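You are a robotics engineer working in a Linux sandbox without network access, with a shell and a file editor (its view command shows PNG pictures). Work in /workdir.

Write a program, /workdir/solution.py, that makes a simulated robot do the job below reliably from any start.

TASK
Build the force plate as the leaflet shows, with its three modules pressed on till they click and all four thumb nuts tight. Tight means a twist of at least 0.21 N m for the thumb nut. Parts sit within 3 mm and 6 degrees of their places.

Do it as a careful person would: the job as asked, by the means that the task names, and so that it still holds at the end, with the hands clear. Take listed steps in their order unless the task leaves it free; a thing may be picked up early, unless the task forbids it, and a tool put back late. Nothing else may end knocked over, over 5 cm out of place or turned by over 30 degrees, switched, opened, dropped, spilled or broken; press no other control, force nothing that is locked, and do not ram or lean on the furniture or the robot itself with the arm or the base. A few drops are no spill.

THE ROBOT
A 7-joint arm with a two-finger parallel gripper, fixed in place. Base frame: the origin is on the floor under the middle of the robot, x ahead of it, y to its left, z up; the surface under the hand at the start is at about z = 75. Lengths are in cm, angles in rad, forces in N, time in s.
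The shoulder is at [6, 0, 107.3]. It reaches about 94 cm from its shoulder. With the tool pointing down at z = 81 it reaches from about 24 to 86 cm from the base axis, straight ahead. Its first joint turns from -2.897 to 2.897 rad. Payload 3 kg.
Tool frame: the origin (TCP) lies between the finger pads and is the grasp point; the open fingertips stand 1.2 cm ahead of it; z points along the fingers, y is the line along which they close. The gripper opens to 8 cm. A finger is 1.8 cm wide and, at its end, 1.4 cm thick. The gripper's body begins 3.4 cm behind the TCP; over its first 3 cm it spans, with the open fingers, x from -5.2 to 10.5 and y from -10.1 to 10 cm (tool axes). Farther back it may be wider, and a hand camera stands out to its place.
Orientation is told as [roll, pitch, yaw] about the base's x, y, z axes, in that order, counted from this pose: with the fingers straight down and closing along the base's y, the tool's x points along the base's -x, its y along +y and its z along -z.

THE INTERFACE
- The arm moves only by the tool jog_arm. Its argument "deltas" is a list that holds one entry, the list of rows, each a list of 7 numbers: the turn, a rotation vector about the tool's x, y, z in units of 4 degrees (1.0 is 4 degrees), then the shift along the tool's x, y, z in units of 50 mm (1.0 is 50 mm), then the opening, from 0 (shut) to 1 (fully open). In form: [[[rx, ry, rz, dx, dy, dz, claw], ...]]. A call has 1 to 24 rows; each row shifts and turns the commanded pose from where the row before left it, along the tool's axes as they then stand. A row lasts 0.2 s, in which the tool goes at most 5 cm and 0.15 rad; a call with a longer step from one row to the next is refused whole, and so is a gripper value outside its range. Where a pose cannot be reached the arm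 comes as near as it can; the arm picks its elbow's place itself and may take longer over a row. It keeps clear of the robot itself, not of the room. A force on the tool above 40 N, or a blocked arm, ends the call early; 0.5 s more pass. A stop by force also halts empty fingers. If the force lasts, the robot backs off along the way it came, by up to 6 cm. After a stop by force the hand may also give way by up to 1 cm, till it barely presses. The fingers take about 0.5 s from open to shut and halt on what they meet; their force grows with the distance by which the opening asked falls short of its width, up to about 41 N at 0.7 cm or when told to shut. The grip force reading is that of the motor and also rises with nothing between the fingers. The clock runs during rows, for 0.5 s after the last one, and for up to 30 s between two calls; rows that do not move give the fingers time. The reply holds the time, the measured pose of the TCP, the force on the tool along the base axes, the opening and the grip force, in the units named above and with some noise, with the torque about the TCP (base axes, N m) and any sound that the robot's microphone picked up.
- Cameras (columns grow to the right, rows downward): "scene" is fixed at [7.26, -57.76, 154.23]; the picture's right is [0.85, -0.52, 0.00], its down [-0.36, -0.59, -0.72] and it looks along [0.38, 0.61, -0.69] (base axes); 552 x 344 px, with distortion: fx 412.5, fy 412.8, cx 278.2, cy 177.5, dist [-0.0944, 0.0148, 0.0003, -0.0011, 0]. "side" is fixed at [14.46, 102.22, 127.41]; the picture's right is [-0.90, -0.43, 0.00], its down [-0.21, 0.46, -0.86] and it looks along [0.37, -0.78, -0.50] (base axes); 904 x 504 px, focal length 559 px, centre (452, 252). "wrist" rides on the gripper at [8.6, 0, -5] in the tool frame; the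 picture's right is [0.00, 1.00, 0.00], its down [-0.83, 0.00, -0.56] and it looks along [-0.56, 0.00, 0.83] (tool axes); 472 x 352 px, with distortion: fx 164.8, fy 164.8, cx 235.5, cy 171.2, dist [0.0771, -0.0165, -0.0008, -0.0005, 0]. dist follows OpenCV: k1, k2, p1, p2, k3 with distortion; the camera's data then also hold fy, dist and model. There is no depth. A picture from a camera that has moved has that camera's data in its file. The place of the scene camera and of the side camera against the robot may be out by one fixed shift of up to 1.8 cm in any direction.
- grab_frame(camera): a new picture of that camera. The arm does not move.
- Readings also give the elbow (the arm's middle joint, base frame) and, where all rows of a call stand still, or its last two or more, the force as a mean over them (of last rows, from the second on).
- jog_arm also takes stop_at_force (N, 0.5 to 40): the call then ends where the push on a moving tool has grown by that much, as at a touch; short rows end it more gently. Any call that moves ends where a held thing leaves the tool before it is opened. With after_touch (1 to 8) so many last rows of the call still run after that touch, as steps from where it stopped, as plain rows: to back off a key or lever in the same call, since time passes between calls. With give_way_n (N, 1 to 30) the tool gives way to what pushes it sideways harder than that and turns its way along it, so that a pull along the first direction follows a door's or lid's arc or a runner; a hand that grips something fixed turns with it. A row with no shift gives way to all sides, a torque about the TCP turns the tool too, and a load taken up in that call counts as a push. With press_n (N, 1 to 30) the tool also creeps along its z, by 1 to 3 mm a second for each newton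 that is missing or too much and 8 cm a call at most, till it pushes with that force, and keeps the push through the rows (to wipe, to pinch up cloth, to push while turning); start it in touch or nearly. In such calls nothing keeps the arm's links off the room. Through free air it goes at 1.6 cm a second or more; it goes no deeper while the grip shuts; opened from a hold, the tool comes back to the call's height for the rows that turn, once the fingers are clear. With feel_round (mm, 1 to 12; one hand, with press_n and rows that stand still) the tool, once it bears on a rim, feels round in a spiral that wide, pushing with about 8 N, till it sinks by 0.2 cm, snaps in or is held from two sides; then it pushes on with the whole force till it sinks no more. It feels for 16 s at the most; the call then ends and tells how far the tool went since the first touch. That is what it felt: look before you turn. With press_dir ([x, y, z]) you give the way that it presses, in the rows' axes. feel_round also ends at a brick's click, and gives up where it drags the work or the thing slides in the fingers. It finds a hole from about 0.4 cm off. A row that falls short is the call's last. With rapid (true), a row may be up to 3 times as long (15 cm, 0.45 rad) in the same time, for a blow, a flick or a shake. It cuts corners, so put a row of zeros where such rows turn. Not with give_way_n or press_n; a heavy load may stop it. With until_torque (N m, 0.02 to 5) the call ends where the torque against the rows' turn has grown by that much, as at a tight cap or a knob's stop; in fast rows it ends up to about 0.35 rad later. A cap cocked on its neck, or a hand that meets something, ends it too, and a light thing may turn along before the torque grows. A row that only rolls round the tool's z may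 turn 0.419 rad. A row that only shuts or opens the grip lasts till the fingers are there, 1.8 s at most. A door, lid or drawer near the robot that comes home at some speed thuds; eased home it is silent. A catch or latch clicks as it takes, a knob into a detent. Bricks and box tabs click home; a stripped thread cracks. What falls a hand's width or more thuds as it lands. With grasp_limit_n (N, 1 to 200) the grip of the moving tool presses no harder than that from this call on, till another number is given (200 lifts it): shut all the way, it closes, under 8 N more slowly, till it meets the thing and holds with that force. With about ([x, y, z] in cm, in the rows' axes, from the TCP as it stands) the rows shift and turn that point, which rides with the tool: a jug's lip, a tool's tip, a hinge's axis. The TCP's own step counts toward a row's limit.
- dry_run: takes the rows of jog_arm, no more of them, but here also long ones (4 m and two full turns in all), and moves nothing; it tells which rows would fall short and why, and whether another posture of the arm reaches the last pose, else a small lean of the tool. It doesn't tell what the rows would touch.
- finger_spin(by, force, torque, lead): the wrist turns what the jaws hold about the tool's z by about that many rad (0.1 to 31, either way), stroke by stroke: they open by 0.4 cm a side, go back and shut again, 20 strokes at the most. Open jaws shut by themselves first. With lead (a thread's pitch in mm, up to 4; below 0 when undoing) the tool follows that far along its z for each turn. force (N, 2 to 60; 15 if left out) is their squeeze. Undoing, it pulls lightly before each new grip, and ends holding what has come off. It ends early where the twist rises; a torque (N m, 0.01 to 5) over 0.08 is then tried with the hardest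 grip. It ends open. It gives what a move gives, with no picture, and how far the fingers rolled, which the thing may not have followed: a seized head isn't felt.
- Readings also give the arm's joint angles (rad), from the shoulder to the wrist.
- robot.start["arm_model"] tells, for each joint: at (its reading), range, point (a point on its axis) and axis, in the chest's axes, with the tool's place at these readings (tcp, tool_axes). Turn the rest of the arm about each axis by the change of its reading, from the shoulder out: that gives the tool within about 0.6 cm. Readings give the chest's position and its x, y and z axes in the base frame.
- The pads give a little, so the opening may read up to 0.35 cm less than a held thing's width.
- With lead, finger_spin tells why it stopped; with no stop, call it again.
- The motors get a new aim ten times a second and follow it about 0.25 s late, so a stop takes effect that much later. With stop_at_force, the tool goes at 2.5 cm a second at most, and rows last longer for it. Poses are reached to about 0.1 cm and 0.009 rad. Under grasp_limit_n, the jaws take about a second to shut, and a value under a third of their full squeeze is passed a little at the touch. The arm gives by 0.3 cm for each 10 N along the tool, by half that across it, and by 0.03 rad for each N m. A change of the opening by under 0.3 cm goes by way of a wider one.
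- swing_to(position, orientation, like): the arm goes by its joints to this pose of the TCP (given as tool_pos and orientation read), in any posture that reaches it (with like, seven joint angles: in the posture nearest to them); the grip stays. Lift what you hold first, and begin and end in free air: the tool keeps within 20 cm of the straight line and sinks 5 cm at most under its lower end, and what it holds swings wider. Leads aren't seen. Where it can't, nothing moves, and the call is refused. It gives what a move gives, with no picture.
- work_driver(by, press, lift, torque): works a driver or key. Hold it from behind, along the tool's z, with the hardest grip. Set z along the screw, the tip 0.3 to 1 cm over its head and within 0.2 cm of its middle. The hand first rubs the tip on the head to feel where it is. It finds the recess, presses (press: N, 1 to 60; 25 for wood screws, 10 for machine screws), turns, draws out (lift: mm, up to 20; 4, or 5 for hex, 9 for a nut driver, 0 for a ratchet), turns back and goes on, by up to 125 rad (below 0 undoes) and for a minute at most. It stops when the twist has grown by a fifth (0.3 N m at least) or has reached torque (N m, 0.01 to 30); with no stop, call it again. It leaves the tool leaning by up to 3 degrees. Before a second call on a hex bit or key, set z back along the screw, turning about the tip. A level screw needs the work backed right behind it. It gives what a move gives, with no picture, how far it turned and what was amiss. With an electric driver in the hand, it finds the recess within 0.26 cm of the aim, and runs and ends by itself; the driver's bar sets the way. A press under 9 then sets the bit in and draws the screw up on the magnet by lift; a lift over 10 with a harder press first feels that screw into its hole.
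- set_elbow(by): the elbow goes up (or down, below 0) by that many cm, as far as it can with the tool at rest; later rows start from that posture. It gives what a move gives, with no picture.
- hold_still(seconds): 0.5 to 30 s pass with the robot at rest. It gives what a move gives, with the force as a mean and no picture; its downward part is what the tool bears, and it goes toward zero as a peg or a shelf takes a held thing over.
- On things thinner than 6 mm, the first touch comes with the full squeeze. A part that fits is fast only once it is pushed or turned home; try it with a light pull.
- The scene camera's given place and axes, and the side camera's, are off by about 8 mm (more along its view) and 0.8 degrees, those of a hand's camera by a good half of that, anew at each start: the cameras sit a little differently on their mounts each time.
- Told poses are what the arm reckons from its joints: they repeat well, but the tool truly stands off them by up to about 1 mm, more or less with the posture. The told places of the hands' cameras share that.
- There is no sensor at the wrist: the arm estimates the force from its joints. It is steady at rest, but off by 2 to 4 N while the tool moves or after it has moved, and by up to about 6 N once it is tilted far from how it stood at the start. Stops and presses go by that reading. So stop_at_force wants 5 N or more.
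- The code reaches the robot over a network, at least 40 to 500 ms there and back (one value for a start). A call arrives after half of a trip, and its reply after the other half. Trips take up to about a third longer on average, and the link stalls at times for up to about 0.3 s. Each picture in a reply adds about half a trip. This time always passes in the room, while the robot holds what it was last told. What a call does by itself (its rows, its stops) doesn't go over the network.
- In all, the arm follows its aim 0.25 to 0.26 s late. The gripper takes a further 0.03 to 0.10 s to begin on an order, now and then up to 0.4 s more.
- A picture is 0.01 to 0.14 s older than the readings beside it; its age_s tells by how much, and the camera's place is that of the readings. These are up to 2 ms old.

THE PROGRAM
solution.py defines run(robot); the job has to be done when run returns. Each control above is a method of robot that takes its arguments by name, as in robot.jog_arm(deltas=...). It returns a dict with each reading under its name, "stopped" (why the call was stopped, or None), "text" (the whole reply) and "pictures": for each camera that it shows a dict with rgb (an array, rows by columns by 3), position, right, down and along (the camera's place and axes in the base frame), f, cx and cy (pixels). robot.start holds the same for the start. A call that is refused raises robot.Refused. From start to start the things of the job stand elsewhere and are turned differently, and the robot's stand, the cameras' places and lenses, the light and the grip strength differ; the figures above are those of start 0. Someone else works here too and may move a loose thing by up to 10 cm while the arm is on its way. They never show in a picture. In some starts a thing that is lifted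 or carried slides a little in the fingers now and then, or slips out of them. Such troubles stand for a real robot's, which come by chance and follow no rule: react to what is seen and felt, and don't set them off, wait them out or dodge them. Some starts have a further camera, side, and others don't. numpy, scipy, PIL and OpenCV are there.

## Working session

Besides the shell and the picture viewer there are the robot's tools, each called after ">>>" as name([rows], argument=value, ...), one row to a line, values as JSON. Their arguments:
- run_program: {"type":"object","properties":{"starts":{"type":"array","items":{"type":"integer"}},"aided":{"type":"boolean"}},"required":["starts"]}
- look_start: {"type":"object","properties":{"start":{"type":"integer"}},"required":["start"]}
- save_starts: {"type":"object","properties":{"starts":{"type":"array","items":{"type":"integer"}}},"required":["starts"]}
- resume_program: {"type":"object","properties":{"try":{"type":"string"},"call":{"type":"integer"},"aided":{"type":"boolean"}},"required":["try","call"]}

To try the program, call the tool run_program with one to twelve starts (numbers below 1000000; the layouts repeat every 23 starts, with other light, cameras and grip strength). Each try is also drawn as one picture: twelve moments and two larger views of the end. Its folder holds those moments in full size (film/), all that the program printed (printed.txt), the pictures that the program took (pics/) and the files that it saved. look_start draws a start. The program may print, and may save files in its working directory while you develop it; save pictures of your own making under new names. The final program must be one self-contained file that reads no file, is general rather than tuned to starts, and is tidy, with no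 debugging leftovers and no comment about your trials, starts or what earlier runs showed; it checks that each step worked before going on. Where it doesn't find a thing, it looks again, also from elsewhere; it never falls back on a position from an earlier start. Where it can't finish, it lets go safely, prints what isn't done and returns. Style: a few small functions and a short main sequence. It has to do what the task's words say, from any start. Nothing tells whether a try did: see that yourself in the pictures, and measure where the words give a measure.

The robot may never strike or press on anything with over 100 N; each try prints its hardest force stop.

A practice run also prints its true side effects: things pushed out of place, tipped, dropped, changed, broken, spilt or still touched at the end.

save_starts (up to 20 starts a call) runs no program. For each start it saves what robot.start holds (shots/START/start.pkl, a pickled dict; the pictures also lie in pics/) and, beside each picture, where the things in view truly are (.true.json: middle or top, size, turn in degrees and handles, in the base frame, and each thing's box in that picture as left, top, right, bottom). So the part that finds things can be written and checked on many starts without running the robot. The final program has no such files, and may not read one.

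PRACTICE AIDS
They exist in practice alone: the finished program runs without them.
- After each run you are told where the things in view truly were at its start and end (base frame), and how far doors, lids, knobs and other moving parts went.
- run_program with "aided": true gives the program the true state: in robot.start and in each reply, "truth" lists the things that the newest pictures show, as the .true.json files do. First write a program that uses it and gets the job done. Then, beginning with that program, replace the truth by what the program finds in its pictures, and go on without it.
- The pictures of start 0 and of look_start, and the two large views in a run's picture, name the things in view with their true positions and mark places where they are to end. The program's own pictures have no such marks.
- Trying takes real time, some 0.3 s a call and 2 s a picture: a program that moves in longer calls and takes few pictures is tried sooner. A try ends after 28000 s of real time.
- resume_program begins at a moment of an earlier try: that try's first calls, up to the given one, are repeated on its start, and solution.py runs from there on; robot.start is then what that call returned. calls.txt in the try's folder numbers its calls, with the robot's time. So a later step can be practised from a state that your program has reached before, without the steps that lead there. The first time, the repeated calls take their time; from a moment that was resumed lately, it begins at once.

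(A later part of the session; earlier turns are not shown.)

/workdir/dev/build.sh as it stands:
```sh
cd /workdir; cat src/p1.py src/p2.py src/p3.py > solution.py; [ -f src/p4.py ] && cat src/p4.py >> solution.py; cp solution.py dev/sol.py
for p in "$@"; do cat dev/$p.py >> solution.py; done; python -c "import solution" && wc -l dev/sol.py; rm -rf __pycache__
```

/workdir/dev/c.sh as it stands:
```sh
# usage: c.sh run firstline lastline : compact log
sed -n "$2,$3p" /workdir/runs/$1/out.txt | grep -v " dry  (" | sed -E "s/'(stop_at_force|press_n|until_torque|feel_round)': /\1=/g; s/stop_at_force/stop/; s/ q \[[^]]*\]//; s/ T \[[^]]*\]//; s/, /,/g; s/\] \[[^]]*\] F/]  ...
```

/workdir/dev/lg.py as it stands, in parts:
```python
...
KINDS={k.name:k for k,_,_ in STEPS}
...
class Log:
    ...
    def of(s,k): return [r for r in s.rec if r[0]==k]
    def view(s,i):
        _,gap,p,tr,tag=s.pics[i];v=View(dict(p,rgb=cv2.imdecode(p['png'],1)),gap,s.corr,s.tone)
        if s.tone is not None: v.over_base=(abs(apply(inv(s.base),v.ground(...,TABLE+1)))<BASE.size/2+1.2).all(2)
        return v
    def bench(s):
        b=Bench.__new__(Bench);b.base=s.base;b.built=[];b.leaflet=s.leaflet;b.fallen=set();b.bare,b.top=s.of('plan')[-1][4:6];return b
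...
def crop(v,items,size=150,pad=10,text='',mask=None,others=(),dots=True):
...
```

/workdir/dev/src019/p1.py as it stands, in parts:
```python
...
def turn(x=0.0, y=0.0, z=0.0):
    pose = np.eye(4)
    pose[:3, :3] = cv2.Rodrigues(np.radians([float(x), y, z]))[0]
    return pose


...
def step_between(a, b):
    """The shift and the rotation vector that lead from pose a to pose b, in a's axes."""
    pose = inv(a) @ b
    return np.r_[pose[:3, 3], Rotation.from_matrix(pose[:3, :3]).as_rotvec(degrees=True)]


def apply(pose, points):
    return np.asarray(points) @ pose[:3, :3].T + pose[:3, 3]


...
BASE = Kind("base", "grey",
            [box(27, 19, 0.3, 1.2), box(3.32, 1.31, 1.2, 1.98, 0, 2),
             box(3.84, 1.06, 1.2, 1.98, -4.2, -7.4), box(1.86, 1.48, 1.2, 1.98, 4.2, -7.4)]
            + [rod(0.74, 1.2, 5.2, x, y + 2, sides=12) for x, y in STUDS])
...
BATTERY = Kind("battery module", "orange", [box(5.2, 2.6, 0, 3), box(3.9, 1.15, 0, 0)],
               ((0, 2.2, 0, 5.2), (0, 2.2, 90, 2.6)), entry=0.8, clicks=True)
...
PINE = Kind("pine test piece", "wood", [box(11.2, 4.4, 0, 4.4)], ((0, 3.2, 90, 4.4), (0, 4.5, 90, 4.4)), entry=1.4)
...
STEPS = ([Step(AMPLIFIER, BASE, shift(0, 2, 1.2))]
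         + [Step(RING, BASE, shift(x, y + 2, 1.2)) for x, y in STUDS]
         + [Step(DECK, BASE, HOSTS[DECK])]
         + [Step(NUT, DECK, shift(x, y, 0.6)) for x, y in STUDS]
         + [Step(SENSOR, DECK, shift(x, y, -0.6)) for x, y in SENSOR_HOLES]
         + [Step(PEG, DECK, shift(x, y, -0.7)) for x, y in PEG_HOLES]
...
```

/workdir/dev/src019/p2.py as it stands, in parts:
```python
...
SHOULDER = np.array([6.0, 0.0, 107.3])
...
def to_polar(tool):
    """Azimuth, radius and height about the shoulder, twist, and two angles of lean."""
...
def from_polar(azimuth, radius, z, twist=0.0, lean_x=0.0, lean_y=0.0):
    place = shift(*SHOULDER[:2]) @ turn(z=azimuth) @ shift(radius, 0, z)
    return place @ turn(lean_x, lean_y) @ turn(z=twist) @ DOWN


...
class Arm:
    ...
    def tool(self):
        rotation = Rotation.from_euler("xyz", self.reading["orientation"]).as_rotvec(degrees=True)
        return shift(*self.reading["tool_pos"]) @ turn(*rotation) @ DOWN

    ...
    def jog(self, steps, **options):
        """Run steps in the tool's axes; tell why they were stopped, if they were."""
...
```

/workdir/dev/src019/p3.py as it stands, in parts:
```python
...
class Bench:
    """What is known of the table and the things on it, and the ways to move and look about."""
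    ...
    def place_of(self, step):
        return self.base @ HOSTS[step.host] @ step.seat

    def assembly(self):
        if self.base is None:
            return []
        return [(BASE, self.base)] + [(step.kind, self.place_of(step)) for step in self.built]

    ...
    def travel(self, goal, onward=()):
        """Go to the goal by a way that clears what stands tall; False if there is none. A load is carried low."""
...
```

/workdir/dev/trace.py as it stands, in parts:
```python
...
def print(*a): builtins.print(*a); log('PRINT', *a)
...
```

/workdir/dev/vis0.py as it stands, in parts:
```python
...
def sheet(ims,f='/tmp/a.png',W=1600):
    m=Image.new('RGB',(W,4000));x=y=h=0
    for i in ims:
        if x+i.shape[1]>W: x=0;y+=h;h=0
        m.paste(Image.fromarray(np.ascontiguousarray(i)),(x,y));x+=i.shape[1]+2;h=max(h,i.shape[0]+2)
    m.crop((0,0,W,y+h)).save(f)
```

View /tmp/a.png

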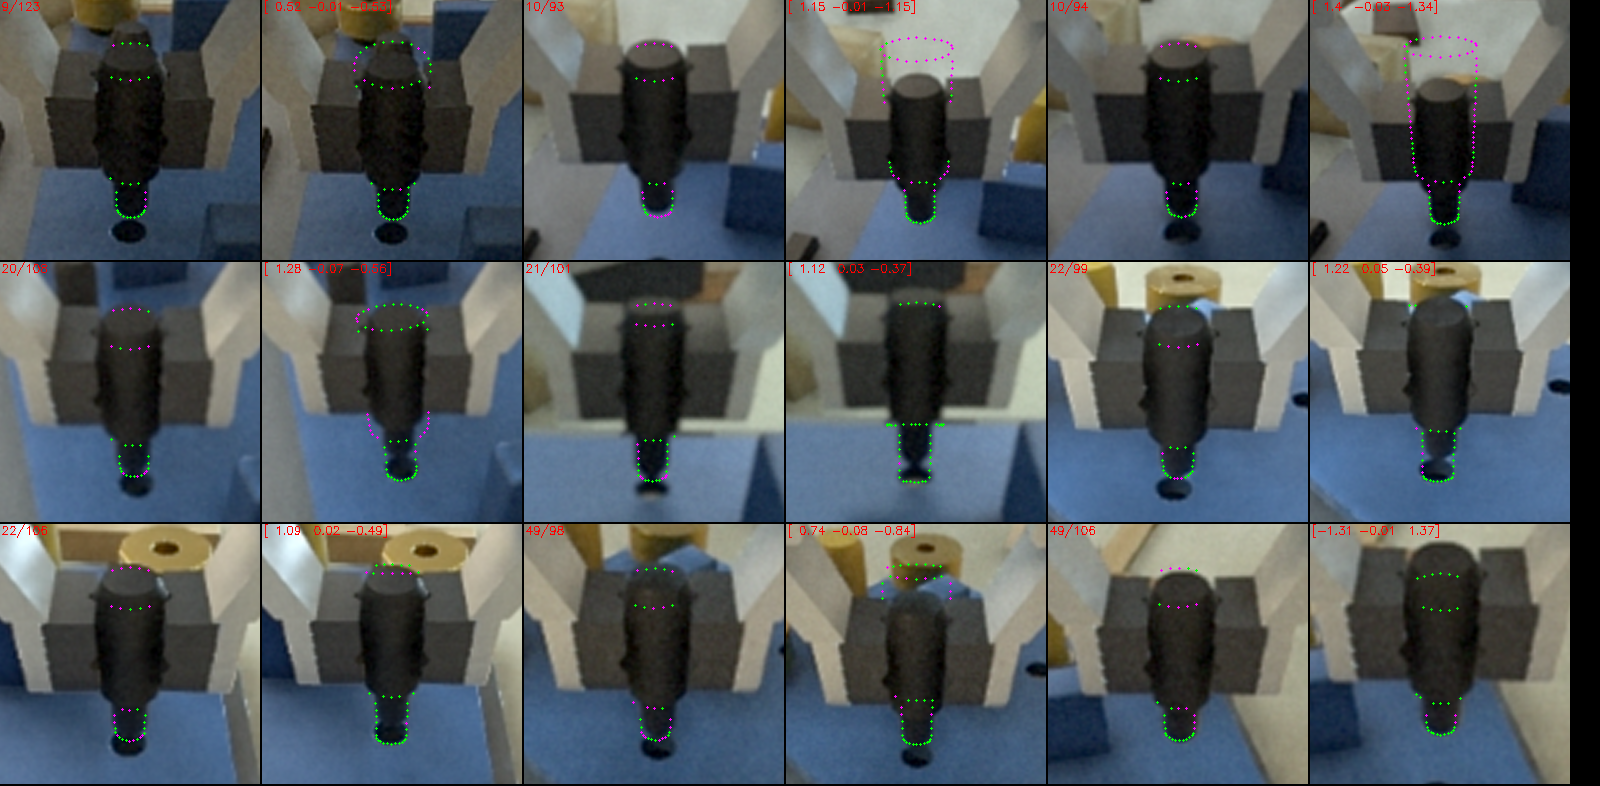

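```bash
cd /workdir && n=$(grep -n "PUT_IN 17" runs/019_start9/out.txt | head -1| cut -d: -f1); bash dev/c.sh 019_start9 $n $((n+130)) | grep -E "HELD|HOST|WORKED|PROUD|PRINT|limit|STUDY|reach" | head -24 | cut -c1-150; echo; n=$(grep -n "limit" runs/019_start48/out.txt | head -1| cut -d: -f1); bash dev/c.sh 019_start48 $((n-5)) $((n+2)); echo; grep -hE "^HOST" runs/019_*/out.txt | python -c "
import sys,re,numpy as np
for k in [sys.stdin.read().splitlines()]:
  for h in('base','deck'):
    s=[max(eval(re.search(r'\[.*?\]',l)[0])) for l in k if h in l];print(h,len(s),np.percentile(s,[0,2,10,50]))"; cat runs/019_*/out.txt | grep -E "^PROUD" | sed -E 's/ \[.*//' | awk '{k=$2" "$3; a[k]=a[k]","$NF} END{for(k in a) print k":"a[k]}' | python -c "
import sys,numpy as np
for l in sys.stdin:
    k,v=l.split(':,');v=np.array([float(x) for x in v.split(',')]);print(k,len(v),np.sort(v)[[0,1,len(v)//2-1,len(v)//2,-3,-2,-1]])"
cd dev; cat > t27.py <<'E'
from lg import *
ims=[]
for run in ['019_start11','019_start22','019_start9']:
    L=Log(run)
    for name in ('battery module','radio module','vibration sensor'):
        r=[r for r in L.of('held') if r[2]==name][0];v=L.view(r[1]);k=KINDS[name]
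        ims+=[crop(v,[(k,v.tool@r[3])],size=260,pad=12,text='%s/%d'%(run[9:],r[1])),crop(v,[(k,v.tool@r[4])],size=260,pad=12)]
L=Log('019_start11');b=L.bench();b.built=STEPS[:18];r=[r for r in L.of('held') if r[2]=='battery module'][0]
for i in (r[1],r[1]+1):
    v=L.view(i);ims.append(crop(v,[(BASE,L.base)],size=390,pad=0,others=b.assembly()[1:]+[(BATTERY,v.tool@r[4])]))
L=Log('019_start9');b=L.bench();b.built=STEPS[:17]
for r in [r for r in L.of('proud') if r[2]==17][:2]:
    v=L.view(r[1]);b.base=r[3];ims.append(crop(v,[(PINE,b.place_of(STEPS[17]))],size=390,pad=20,others=b.assembly()))
sheet(ims)
E
rm -f /tmp/a.png; OMP_NUM_THREADS=1 python t27.py
```

```text
HELD pine test piece sup 0.87 0.9 move [0.0,0.01,0.0] [-0.11,-0.38,0.18]
HOST deck plate [0.92,0.79] [0.0,-0.02,-0.04,-0.02,0.05,-0.11]
HELD pine test piece sup 0.86 0.86 move [-0.0,-0.0,0.0] [-0.04,-0.01,0.08]
HOST deck plate [0.77,0.57] [0.04,0.1,0.0,0.01,0.1,-0.51]
WORKED pine test piece -0.16 [-0.28,-0.21,0.16,-0.2,-6.2,-0.66]
HOST deck plate [0.69,0.73] [-0.21,0.04,0.34,0.03,2.69,-0.55]
PROUD pine test piece 0.33 [0.73,0.67,0.6]
PRINT pine test piece: it stands proud of its seat; trying again
HOST deck plate [0.65,0.7] [0.32,-0.1,0.01,0.03,0.04,1.16]
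HOST deck plate [0.95,0.86] [-0.0,-0.01,0.12,0.71,0.35,-0.04]
PROUD pine test piece inf [0.89,0.93,0.93]
STUDY pine test piece 5 score 0.40 [58.23,26.01,80.22] [0.3,0.4,91.2] low 1.17
HOST deck plate [0.69,0.7] [0.05,-0.0,0.04,-0.03,0.14,0.42]
PROUD pine test piece 0.57 [0.53,0.69,0.61]
PRINT pine test piece: it stands proud of its seat; trying again
 #872 8 [55.33,30.14,85.97] F [-1.9,-1.5,2.1] g 7.97 0.1 @ 8: the force on the tool passed its limit at 40 N (the readings are from after the stop) 
PRINT pine test piece: the arm was stopped on its way; trying again
STUDY pine test piece 5 score 0.48 [57.97,26.08,80.2] [0.8,0.8,91.6] low 1.10
HOST deck plate [0.76,0.64] [0.01,-0.06,0.03,-0.03,0.07,-0.15]
PROUD pine test piece -0.12 [0.77,0.63,0.55]

 #301 1 [46.51,33.98,80.85] F [-2.4,2.0,1.2] g 2.93 41.7 
 #302 17 {until_torque=0.26} [46.34,34.01,80.76] F [-9.8,0.8,3.8] g 2.93 42.3 
 #303 1 [46.34,34.01,80.77] F [-1.2,-1.6,0.9] g 3.84 0.0 
 #304 12 [46.61,33.89,80.66] F [0.2,-0.3,1.2] g 3.84 0.1 
 #305 1 [46.61,33.74,80.83] F [-0.3,-0.5,0.9] g 3.84 0.1 
 #306 1 [46.49,33.94,80.82] F [-0.5,-0.3,1.1] g 2.93 42.0 @ 1: the force on the tool passed its limit at 40 N (the readings are from after the stop) 
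 #307 17 {until_torque=0.26} [46.39,33.92,80.75] F [-3.9,-1.2,3.2] g 2.93 42.1 
 #308 1 [46.38,33.92,80.74] F [-1.0,-0.4,1.0] g 3.82 0.1 

base 261 [0.47  0.656 0.74  0.82 ]
deck 523 [0.46 0.63 0.71 0.84]
deck plate 11 [0.03 0.05 0.06 0.07 0.13 0.2  0.29]
vibration sensor 21 [-0.4  -0.19 -0.1  -0.1  -0.05 -0.03 -0.02]
backing board 11 [-0.03 -0.03 -0.02 -0.01 -0.01 -0.01  0.  ]
pine test 14 [-0.59 -0.48 -0.15 -0.15  0.33  0.57   inf]
fence peg 43 [-0.25 -0.23 -0.12 -0.12  0.02  0.16   inf]
battery module 11 [-0.16 -0.16 -0.15 -0.13 -0.11 -0.11 -0.1 ]
thumb nut 89 [-0.22 -0.2   0.08  0.56  0.75  0.75   inf]
load ring 44 [-0.03 -0.02  0.05  0.06  0.13  0.14  0.14]
radio module 11 [-0.17 -0.16 -0.12 -0.12 -0.11 -0.1  -0.08]
amplifier module 12 [-0.28 -0.28 -0.2  -0.19 -0.15 -0.11   inf]
```

View /tmp/a.png

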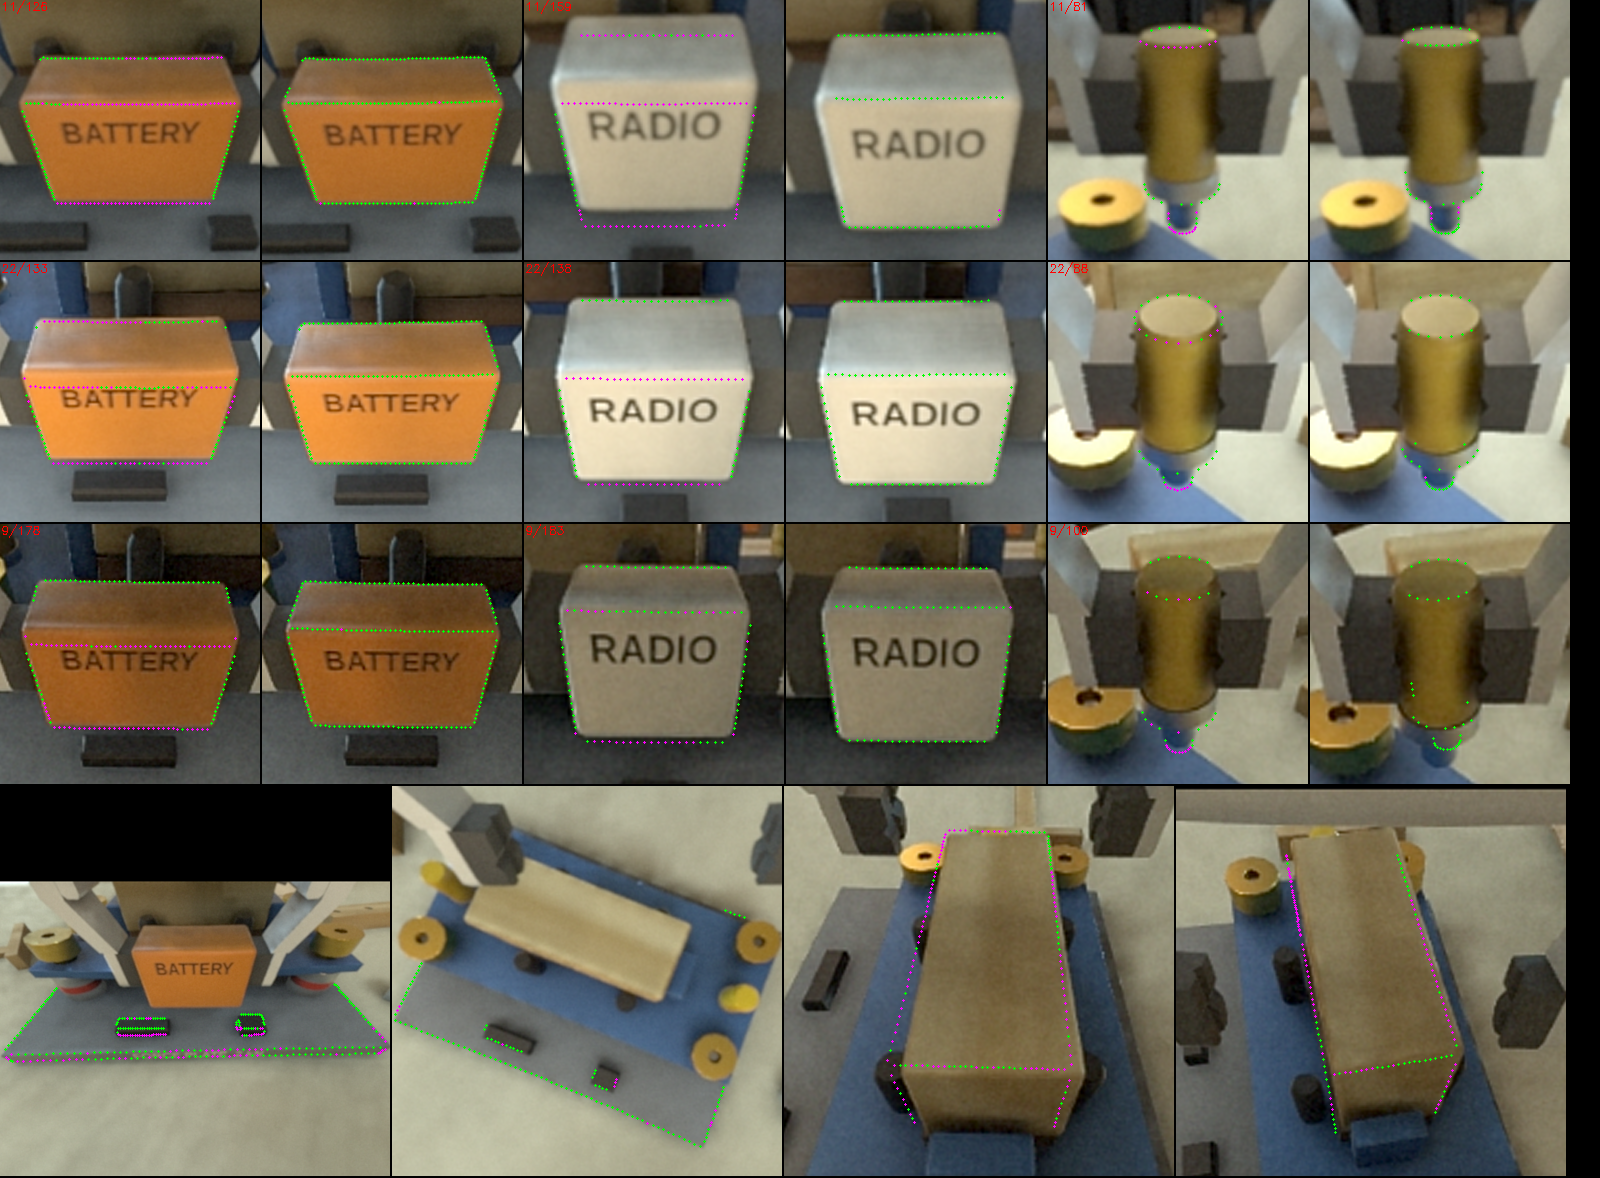

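```bash
cd /workdir/dev
cat > elbow.py <<'E'

def run(robot):
    b = Bench(robot); a = b.arm
    def show(t):
        r = a.reading; az = to_polar(a.tool)[0]; e = apply(turn(z=-az), np.array(r['elbow']) - SHOULDER)
        print(t, r['time_s'], np.round(r['joint angles'], 2).tolist(), e.round(1).tolist(), step_between(a.aim, a.tool).round(1).tolist(), r['stopped'] or '')
    def elbow(by=20):
        try: a.reading = robot.set_elbow(by=by); show(' elbow')
        except robot.Refused as e: print('refused', e)
    k = int(round(a.tool[0, 3]))
    for r in (65, 48, 38):
        for tw in (170, -100):
            b.travel(from_polar(30, r, 96, tw)); b.travel(from_polar(60, r + 8, 92, tw, 0, 25)); b.travel(from_polar(10, r, 92, tw))
        show('r%d' % r)
        if k == 42: elbow()
        else:
            a.reading = robot.swing_to(position=list(a.reading['tool_pos']), orientation=list(a.reading['orientation']), like=[.17, 0, 0, 2, 0, .8, a.reading['joint angles'][6]]); show(' swing')
        a.jog(np.zeros((2, 6))); show(' rest')
        if r == 65: print(a.reading['text'][:60])
    b.travel(from_polar(30, 60, 96, 45)); show('out'); elbow(); print(a.reading['text'][:200]); elbow()
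E
bash build.sh elbow
```

```text
1449 dev/sol.py
```

>>> run_program(starts=[0,23], aided=true)

```text
start 0: the program ran to its end; ended at 103 s after 56 calls; force stops 0; side effects: none; picture: runs/020_start0/film.png
truly, at the start (base frame, cm): force plate base middle [55.0, 15.0, 77.6], turned -90.0 degrees; load ring middle [38.4, 26.0, 76.1], turned 18.0 degrees; load ring middle [80.0, -16.0, 76.1], turned -154.0 degrees; load ring middle [52.9, -25.6, 76.1], turned 19.0 degrees; load ring middle [46.0, -3.2, 76.1], turned 159.0 degrees; deck plate middle [62.2, 59.3, 77.6], turned -171.0 degrees; fence peg middle [69.3, -32.6, 76.8], turned -155.0 degrees; fence peg middle [57.4, -15.1, 76.8], turned -173.0 degrees; fence peg middle [68.7, 26.2, 76.8], turned 63.0 degrees; fence peg middle [70.1, 2.8, 76.8], turned 33.0 degrees; vibration sensor middle [73.3, -19.3, 77.1], turned -149.0 degrees; vibration sensor middle [77.9, -25.0, 77.1], turned -26.0 degrees; backing board middle [42.0, 60.8, 75.6], turned -57.0 degrees; pine test piece middle [47.5, 39.2, 77.2], turned -48.0 degrees; amplifier module middle [37.6, -1.6, 75.9], turned 19.0 degrees; battery module middle [37.7, 6.6, 76.5], turned 21.0 degrees
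truly, at the end (base frame, cm): force plate base middle [55.0, 15.0, 77.6], turned -90.0 degrees; load ring middle [38.4, 26.0, 76.1], turned 18.0 degrees; load ring middle [80.0, -16.0, 76.1], turned -154.0 degrees; load ring middle [52.9, -25.6, 76.1], turned 19.0 degrees; load ring middle [46.0, -3.2, 76.1], turned 159.0 degrees; deck plate middle [62.2, 59.3, 77.6], turned -171.0 degrees; fence peg middle [69.3, -32.6, 76.8], turned -155.0 degrees; fence peg middle [57.4, -15.1, 76.8], turned -173.0 degrees; fence peg middle [68.7, 26.2, 76.8], turned 63.0 degrees; fence peg middle [70.1, 2.8, 76.8], turned 33.0 degrees; vibration sensor middle [73.3, -19.3, 77.1], turned -149.0 degrees; vibration sensor middle [77.9, -25.0, 77.1], turned -26.0 degrees; backing board middle [42.0, 60.8, 75.6], turned -57.0 degrees; pine test piece middle [47.5, 39.2, 77.2], turned -48.0 degrees; amplifier module middle [37.6, -1.6, 75.9], turned 19.0 degrees; battery module middle [37.7, 6.6, 76.5], turned 21.0 degrees
r65 24.1 [0.87, 0.63, -0.79, 1.79, 0.55, 0.94, 1.41] [21.7, 10.4, 22.1] [-0.1, -0.0, -0.0, -0.2, 0.2, 0.0] 
 elbow 25.5 [0.65, 0.54, -0.54, 1.8, 0.35, 0.9, 1.53] [21.8, 6.5, 23.4] [-0.1, -0.0, 0.0, 0.2, 0.1, 0.0] 
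 rest 26.6 [0.65, 0.54, -0.54, 1.8, 0.35, 0.9, 1.53] [21.8, 6.5, 23.4] [-0.0, -0.0, 0.0, 0.2, 0.1, 0.0] 
time_s: 26.6
tool_pos: [69.96, 11.23, 91.99]
orientation: [-
r48 59.0 [0.29, 0.04, -0.12, 2.46, 0.01, 0.64, 1.74] [9.6, 0.1, 31.2] [-0.0, -0.1, 0.0, 0.1, 0.1, -0.1] 
 elbow 60.1 [0.29, 0.04, -0.11, 2.46, 0.01, 0.64, 1.74] [9.6, 0.1, 31.2] [0.1, -0.1, 0.0, 0.1, -0.1, -0.2] 
 rest 61.2 [0.29, 0.04, -0.11, 2.46, 0.01, 0.64, 1.74] [9.6, 0.1, 31.2] [0.0, -0.0, 0.0, 0.1, -0.1, -0.1] 
r38 92.6 [-0.08, -0.23, 0.27, 2.78, 0.12, 0.6, 1.66] [1.0, 2.1, 32.6] [0.0, -0.0, 0.0, 0.1, 0.2, 0.1] 
 elbow 93.7 [-0.08, -0.23, 0.28, 2.77, 0.12, 0.6, 1.66] [1.0, 2.1, 32.6] [0.1, -0.0, 0.1, 0.2, 0.0, 0.1] 
 rest 94.8 [-0.08, -0.23, 0.28, 2.77, 0.12, 0.6, 1.66] [1.1, 2.1, 32.6] [0.0, 0.0, 0.0, 0.2, 0.0, 0.0] 
out 100.3 [0.11, 0.31, 0.44, 1.99, -0.17, 0.88, -0.68] [16.8, -3.6, 27.8] [-0.0, -0.0, -0.0, -0.2, 0.1, -0.2] 
 elbow 101.4 [0.1, 0.31, 0.44, 1.99, -0.17, 0.88, -0.67] [16.8, -3.6, 27.8] [0.0, -0.0, -0.0, -0.2, 0.1, 0.2] 
time_s: 101.4
tool_pos: [57.99, 29.98, 96.05]
orientation: [0.005, 0.002, 1.307]
contact_force: [2.2, 0.6, 0.7]
torque: [-0.25, 0.3, -0.06]
finger_gap: 8.0
grip_force: 0.1
joint angles: [0.105, 0.309,
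 elbow 102.4 [0.1, 0.31, 0.44, 1.99, -0.17, 0.88, -0.67] [16.8, -3.6, 27.8] [0.0, -0.0, -0.0, -0.2, 0.1, 0.2]

start 23: the program ran to its end; ended at 111 s after 56 calls; force stops 0; side effects: none; picture: runs/020_start23/film.png
truly, at the start (base frame, cm): force plate base middle [55.0, 15.0, 77.6], turned -90.0 degrees; load ring middle [38.4, 26.0, 76.1], turned 18.0 degrees; load ring middle [80.0, -16.0, 76.1], turned -154.0 degrees; load ring middle [52.9, -25.6, 76.1], turned 19.0 degrees; load ring middle [46.0, -3.2, 76.1], turned 159.0 degrees; deck plate middle [62.2, 59.4, 77.6], turned -171.0 degrees; fence peg middle [69.3, -32.6, 76.8], turned -155.0 degrees; fence peg middle [57.4, -15.1, 76.8], turned -173.0 degrees; fence peg middle [68.7, 26.2, 76.8], turned 63.0 degrees; fence peg middle [70.1, 2.8, 76.8], turned 33.0 degrees; vibration sensor middle [73.3, -19.3, 77.1], turned -149.0 degrees; vibration sensor middle [77.9, -25.0, 77.1], turned -26.0 degrees; backing board middle [42.0, 60.8, 75.6], turned -57.0 degrees; pine test piece middle [47.5, 39.2, 77.2], turned -48.0 degrees; amplifier module middle [37.6, -1.6, 75.9], turned 19.0 degrees; battery module middle [37.7, 6.6, 76.5], turned 21.0 degrees
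truly, at the end (base frame, cm): force plate base middle [55.0, 15.0, 77.6], turned -90.0 degrees; load ring middle [38.4, 26.0, 76.1], turned 18.0 degrees; load ring middle [80.0, -16.0, 76.1], turned -154.0 degrees; load ring middle [52.9, -25.6, 76.1], turned 19.0 degrees; load ring middle [46.0, -3.2, 76.1], turned 159.0 degrees; deck plate middle [62.2, 59.4, 77.6], turned -171.0 degrees; fence peg middle [69.3, -32.6, 76.8], turned -155.0 degrees; fence peg middle [57.4, -15.1, 76.8], turned -173.0 degrees; fence peg middle [68.7, 26.2, 76.8], turned 63.0 degrees; fence peg middle [70.1, 2.8, 76.8], turned 33.0 degrees; vibration sensor middle [73.3, -19.3, 77.1], turned -149.0 degrees; vibration sensor middle [77.9, -25.0, 77.1], turned -26.0 degrees; backing board middle [42.0, 60.8, 75.6], turned -57.0 degrees; pine test piece middle [47.5, 39.2, 77.2], turned -48.0 degrees; amplifier module middle [37.6, -1.6, 75.9], turned 19.0 degrees; battery module middle [37.7, 6.6, 76.5], turned 21.0 degrees
r65 25.9 [0.86, 0.63, -0.78, 1.79, 0.54, 0.95, 1.42] [21.8, 10.1, 22.1] [0.0, -0.0, -0.0, 0.0, 0.1, -0.1] 
 swing 27.7 [0.5, 0.5, -0.36, 1.8, 0.23, 0.87, 1.6] [21.8, 4.3, 23.9] [0.1, 0.0, -0.0, 0.1, 0.2, 0.0] 
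 rest 29.1 [0.5, 0.5, -0.36, 1.8, 0.23, 0.87, 1.6] [21.8, 4.3, 23.9] [0.0, -0.0, 0.0, 0.1, 0.2, 0.0] 
time_s: 29.1
tool_pos: [70.0, 11.36, 92.01]
orientation: [-0
r48 62.6 [0.08, 0.04, 0.09, 2.46, -0.0, 0.64, 1.75] [9.6, -0.2, 31.2] [-0.1, 0.0, -0.0, 0.1, 0.0, 0.1] 
 swing 64.6 [0.42, 0.04, -0.25, 2.46, 0.01, 0.65, 1.74] [9.6, 0.3, 31.2] [-0.1, -0.0, -0.0, 0.1, -0.1, 0.1] 
 rest 66.0 [0.42, 0.04, -0.24, 2.46, 0.01, 0.65, 1.74] [9.6, 0.3, 31.2] [-0.1, -0.0, -0.0, 0.1, -0.1, 0.1] 
r38 98.5 [0.03, -0.23, 0.16, 2.78, 0.07, 0.59, 1.7] [0.8, 1.2, 32.6] [-0.0, -0.0, -0.0, -0.0, 0.1, 0.1] 
 swing 100.5 [-0.46, -0.28, 0.68, 2.77, 0.31, 0.62, 1.52] [0.8, 5.8, 32.1] [-0.1, -0.1, 0.0, 0.2, 0.1, -0.0] 
 rest 101.8 [-0.46, -0.28, 0.68, 2.77, 0.31, 0.62, 1.52] [0.8, 5.8, 32.1] [-0.0, -0.1, 0.0, 0.1, 0.1, -0.0] 
out 107.6 [-0.25, 0.4, 0.83, 1.98, -0.38, 0.92, -0.54] [16.8, -7.9, 26.9] [0.0, -0.0, 0.0, -0.0, 0.1, -0.1] 
 elbow 109.1 [-0.1, 0.35, 0.66, 1.99, -0.27, 0.89, -0.6] [16.7, -5.8, 27.4] [0.1, -0.0, 0.0, -0.1, -0.0, 0.2] 
time_s: 109.1
tool_pos: [57.96, 29.92, 95.96]
orientation: [0.002, 0.0, 1.306]
contact_force: [0.7, 0.0, -0.2]
torque: [-0.08, 0.05, 0.04]
finger_gap: 8.01
grip_force: 0.0
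joint angles: [-0.103, 0.351
 elbow 110.9 [0.22, 0.29, 0.31, 2.0, -0.12, 0.87, -0.7] [16.7, -2.5, 28.0] [0.0, 0.0, 0.0, -0.1, -0.0, 0.2]
```

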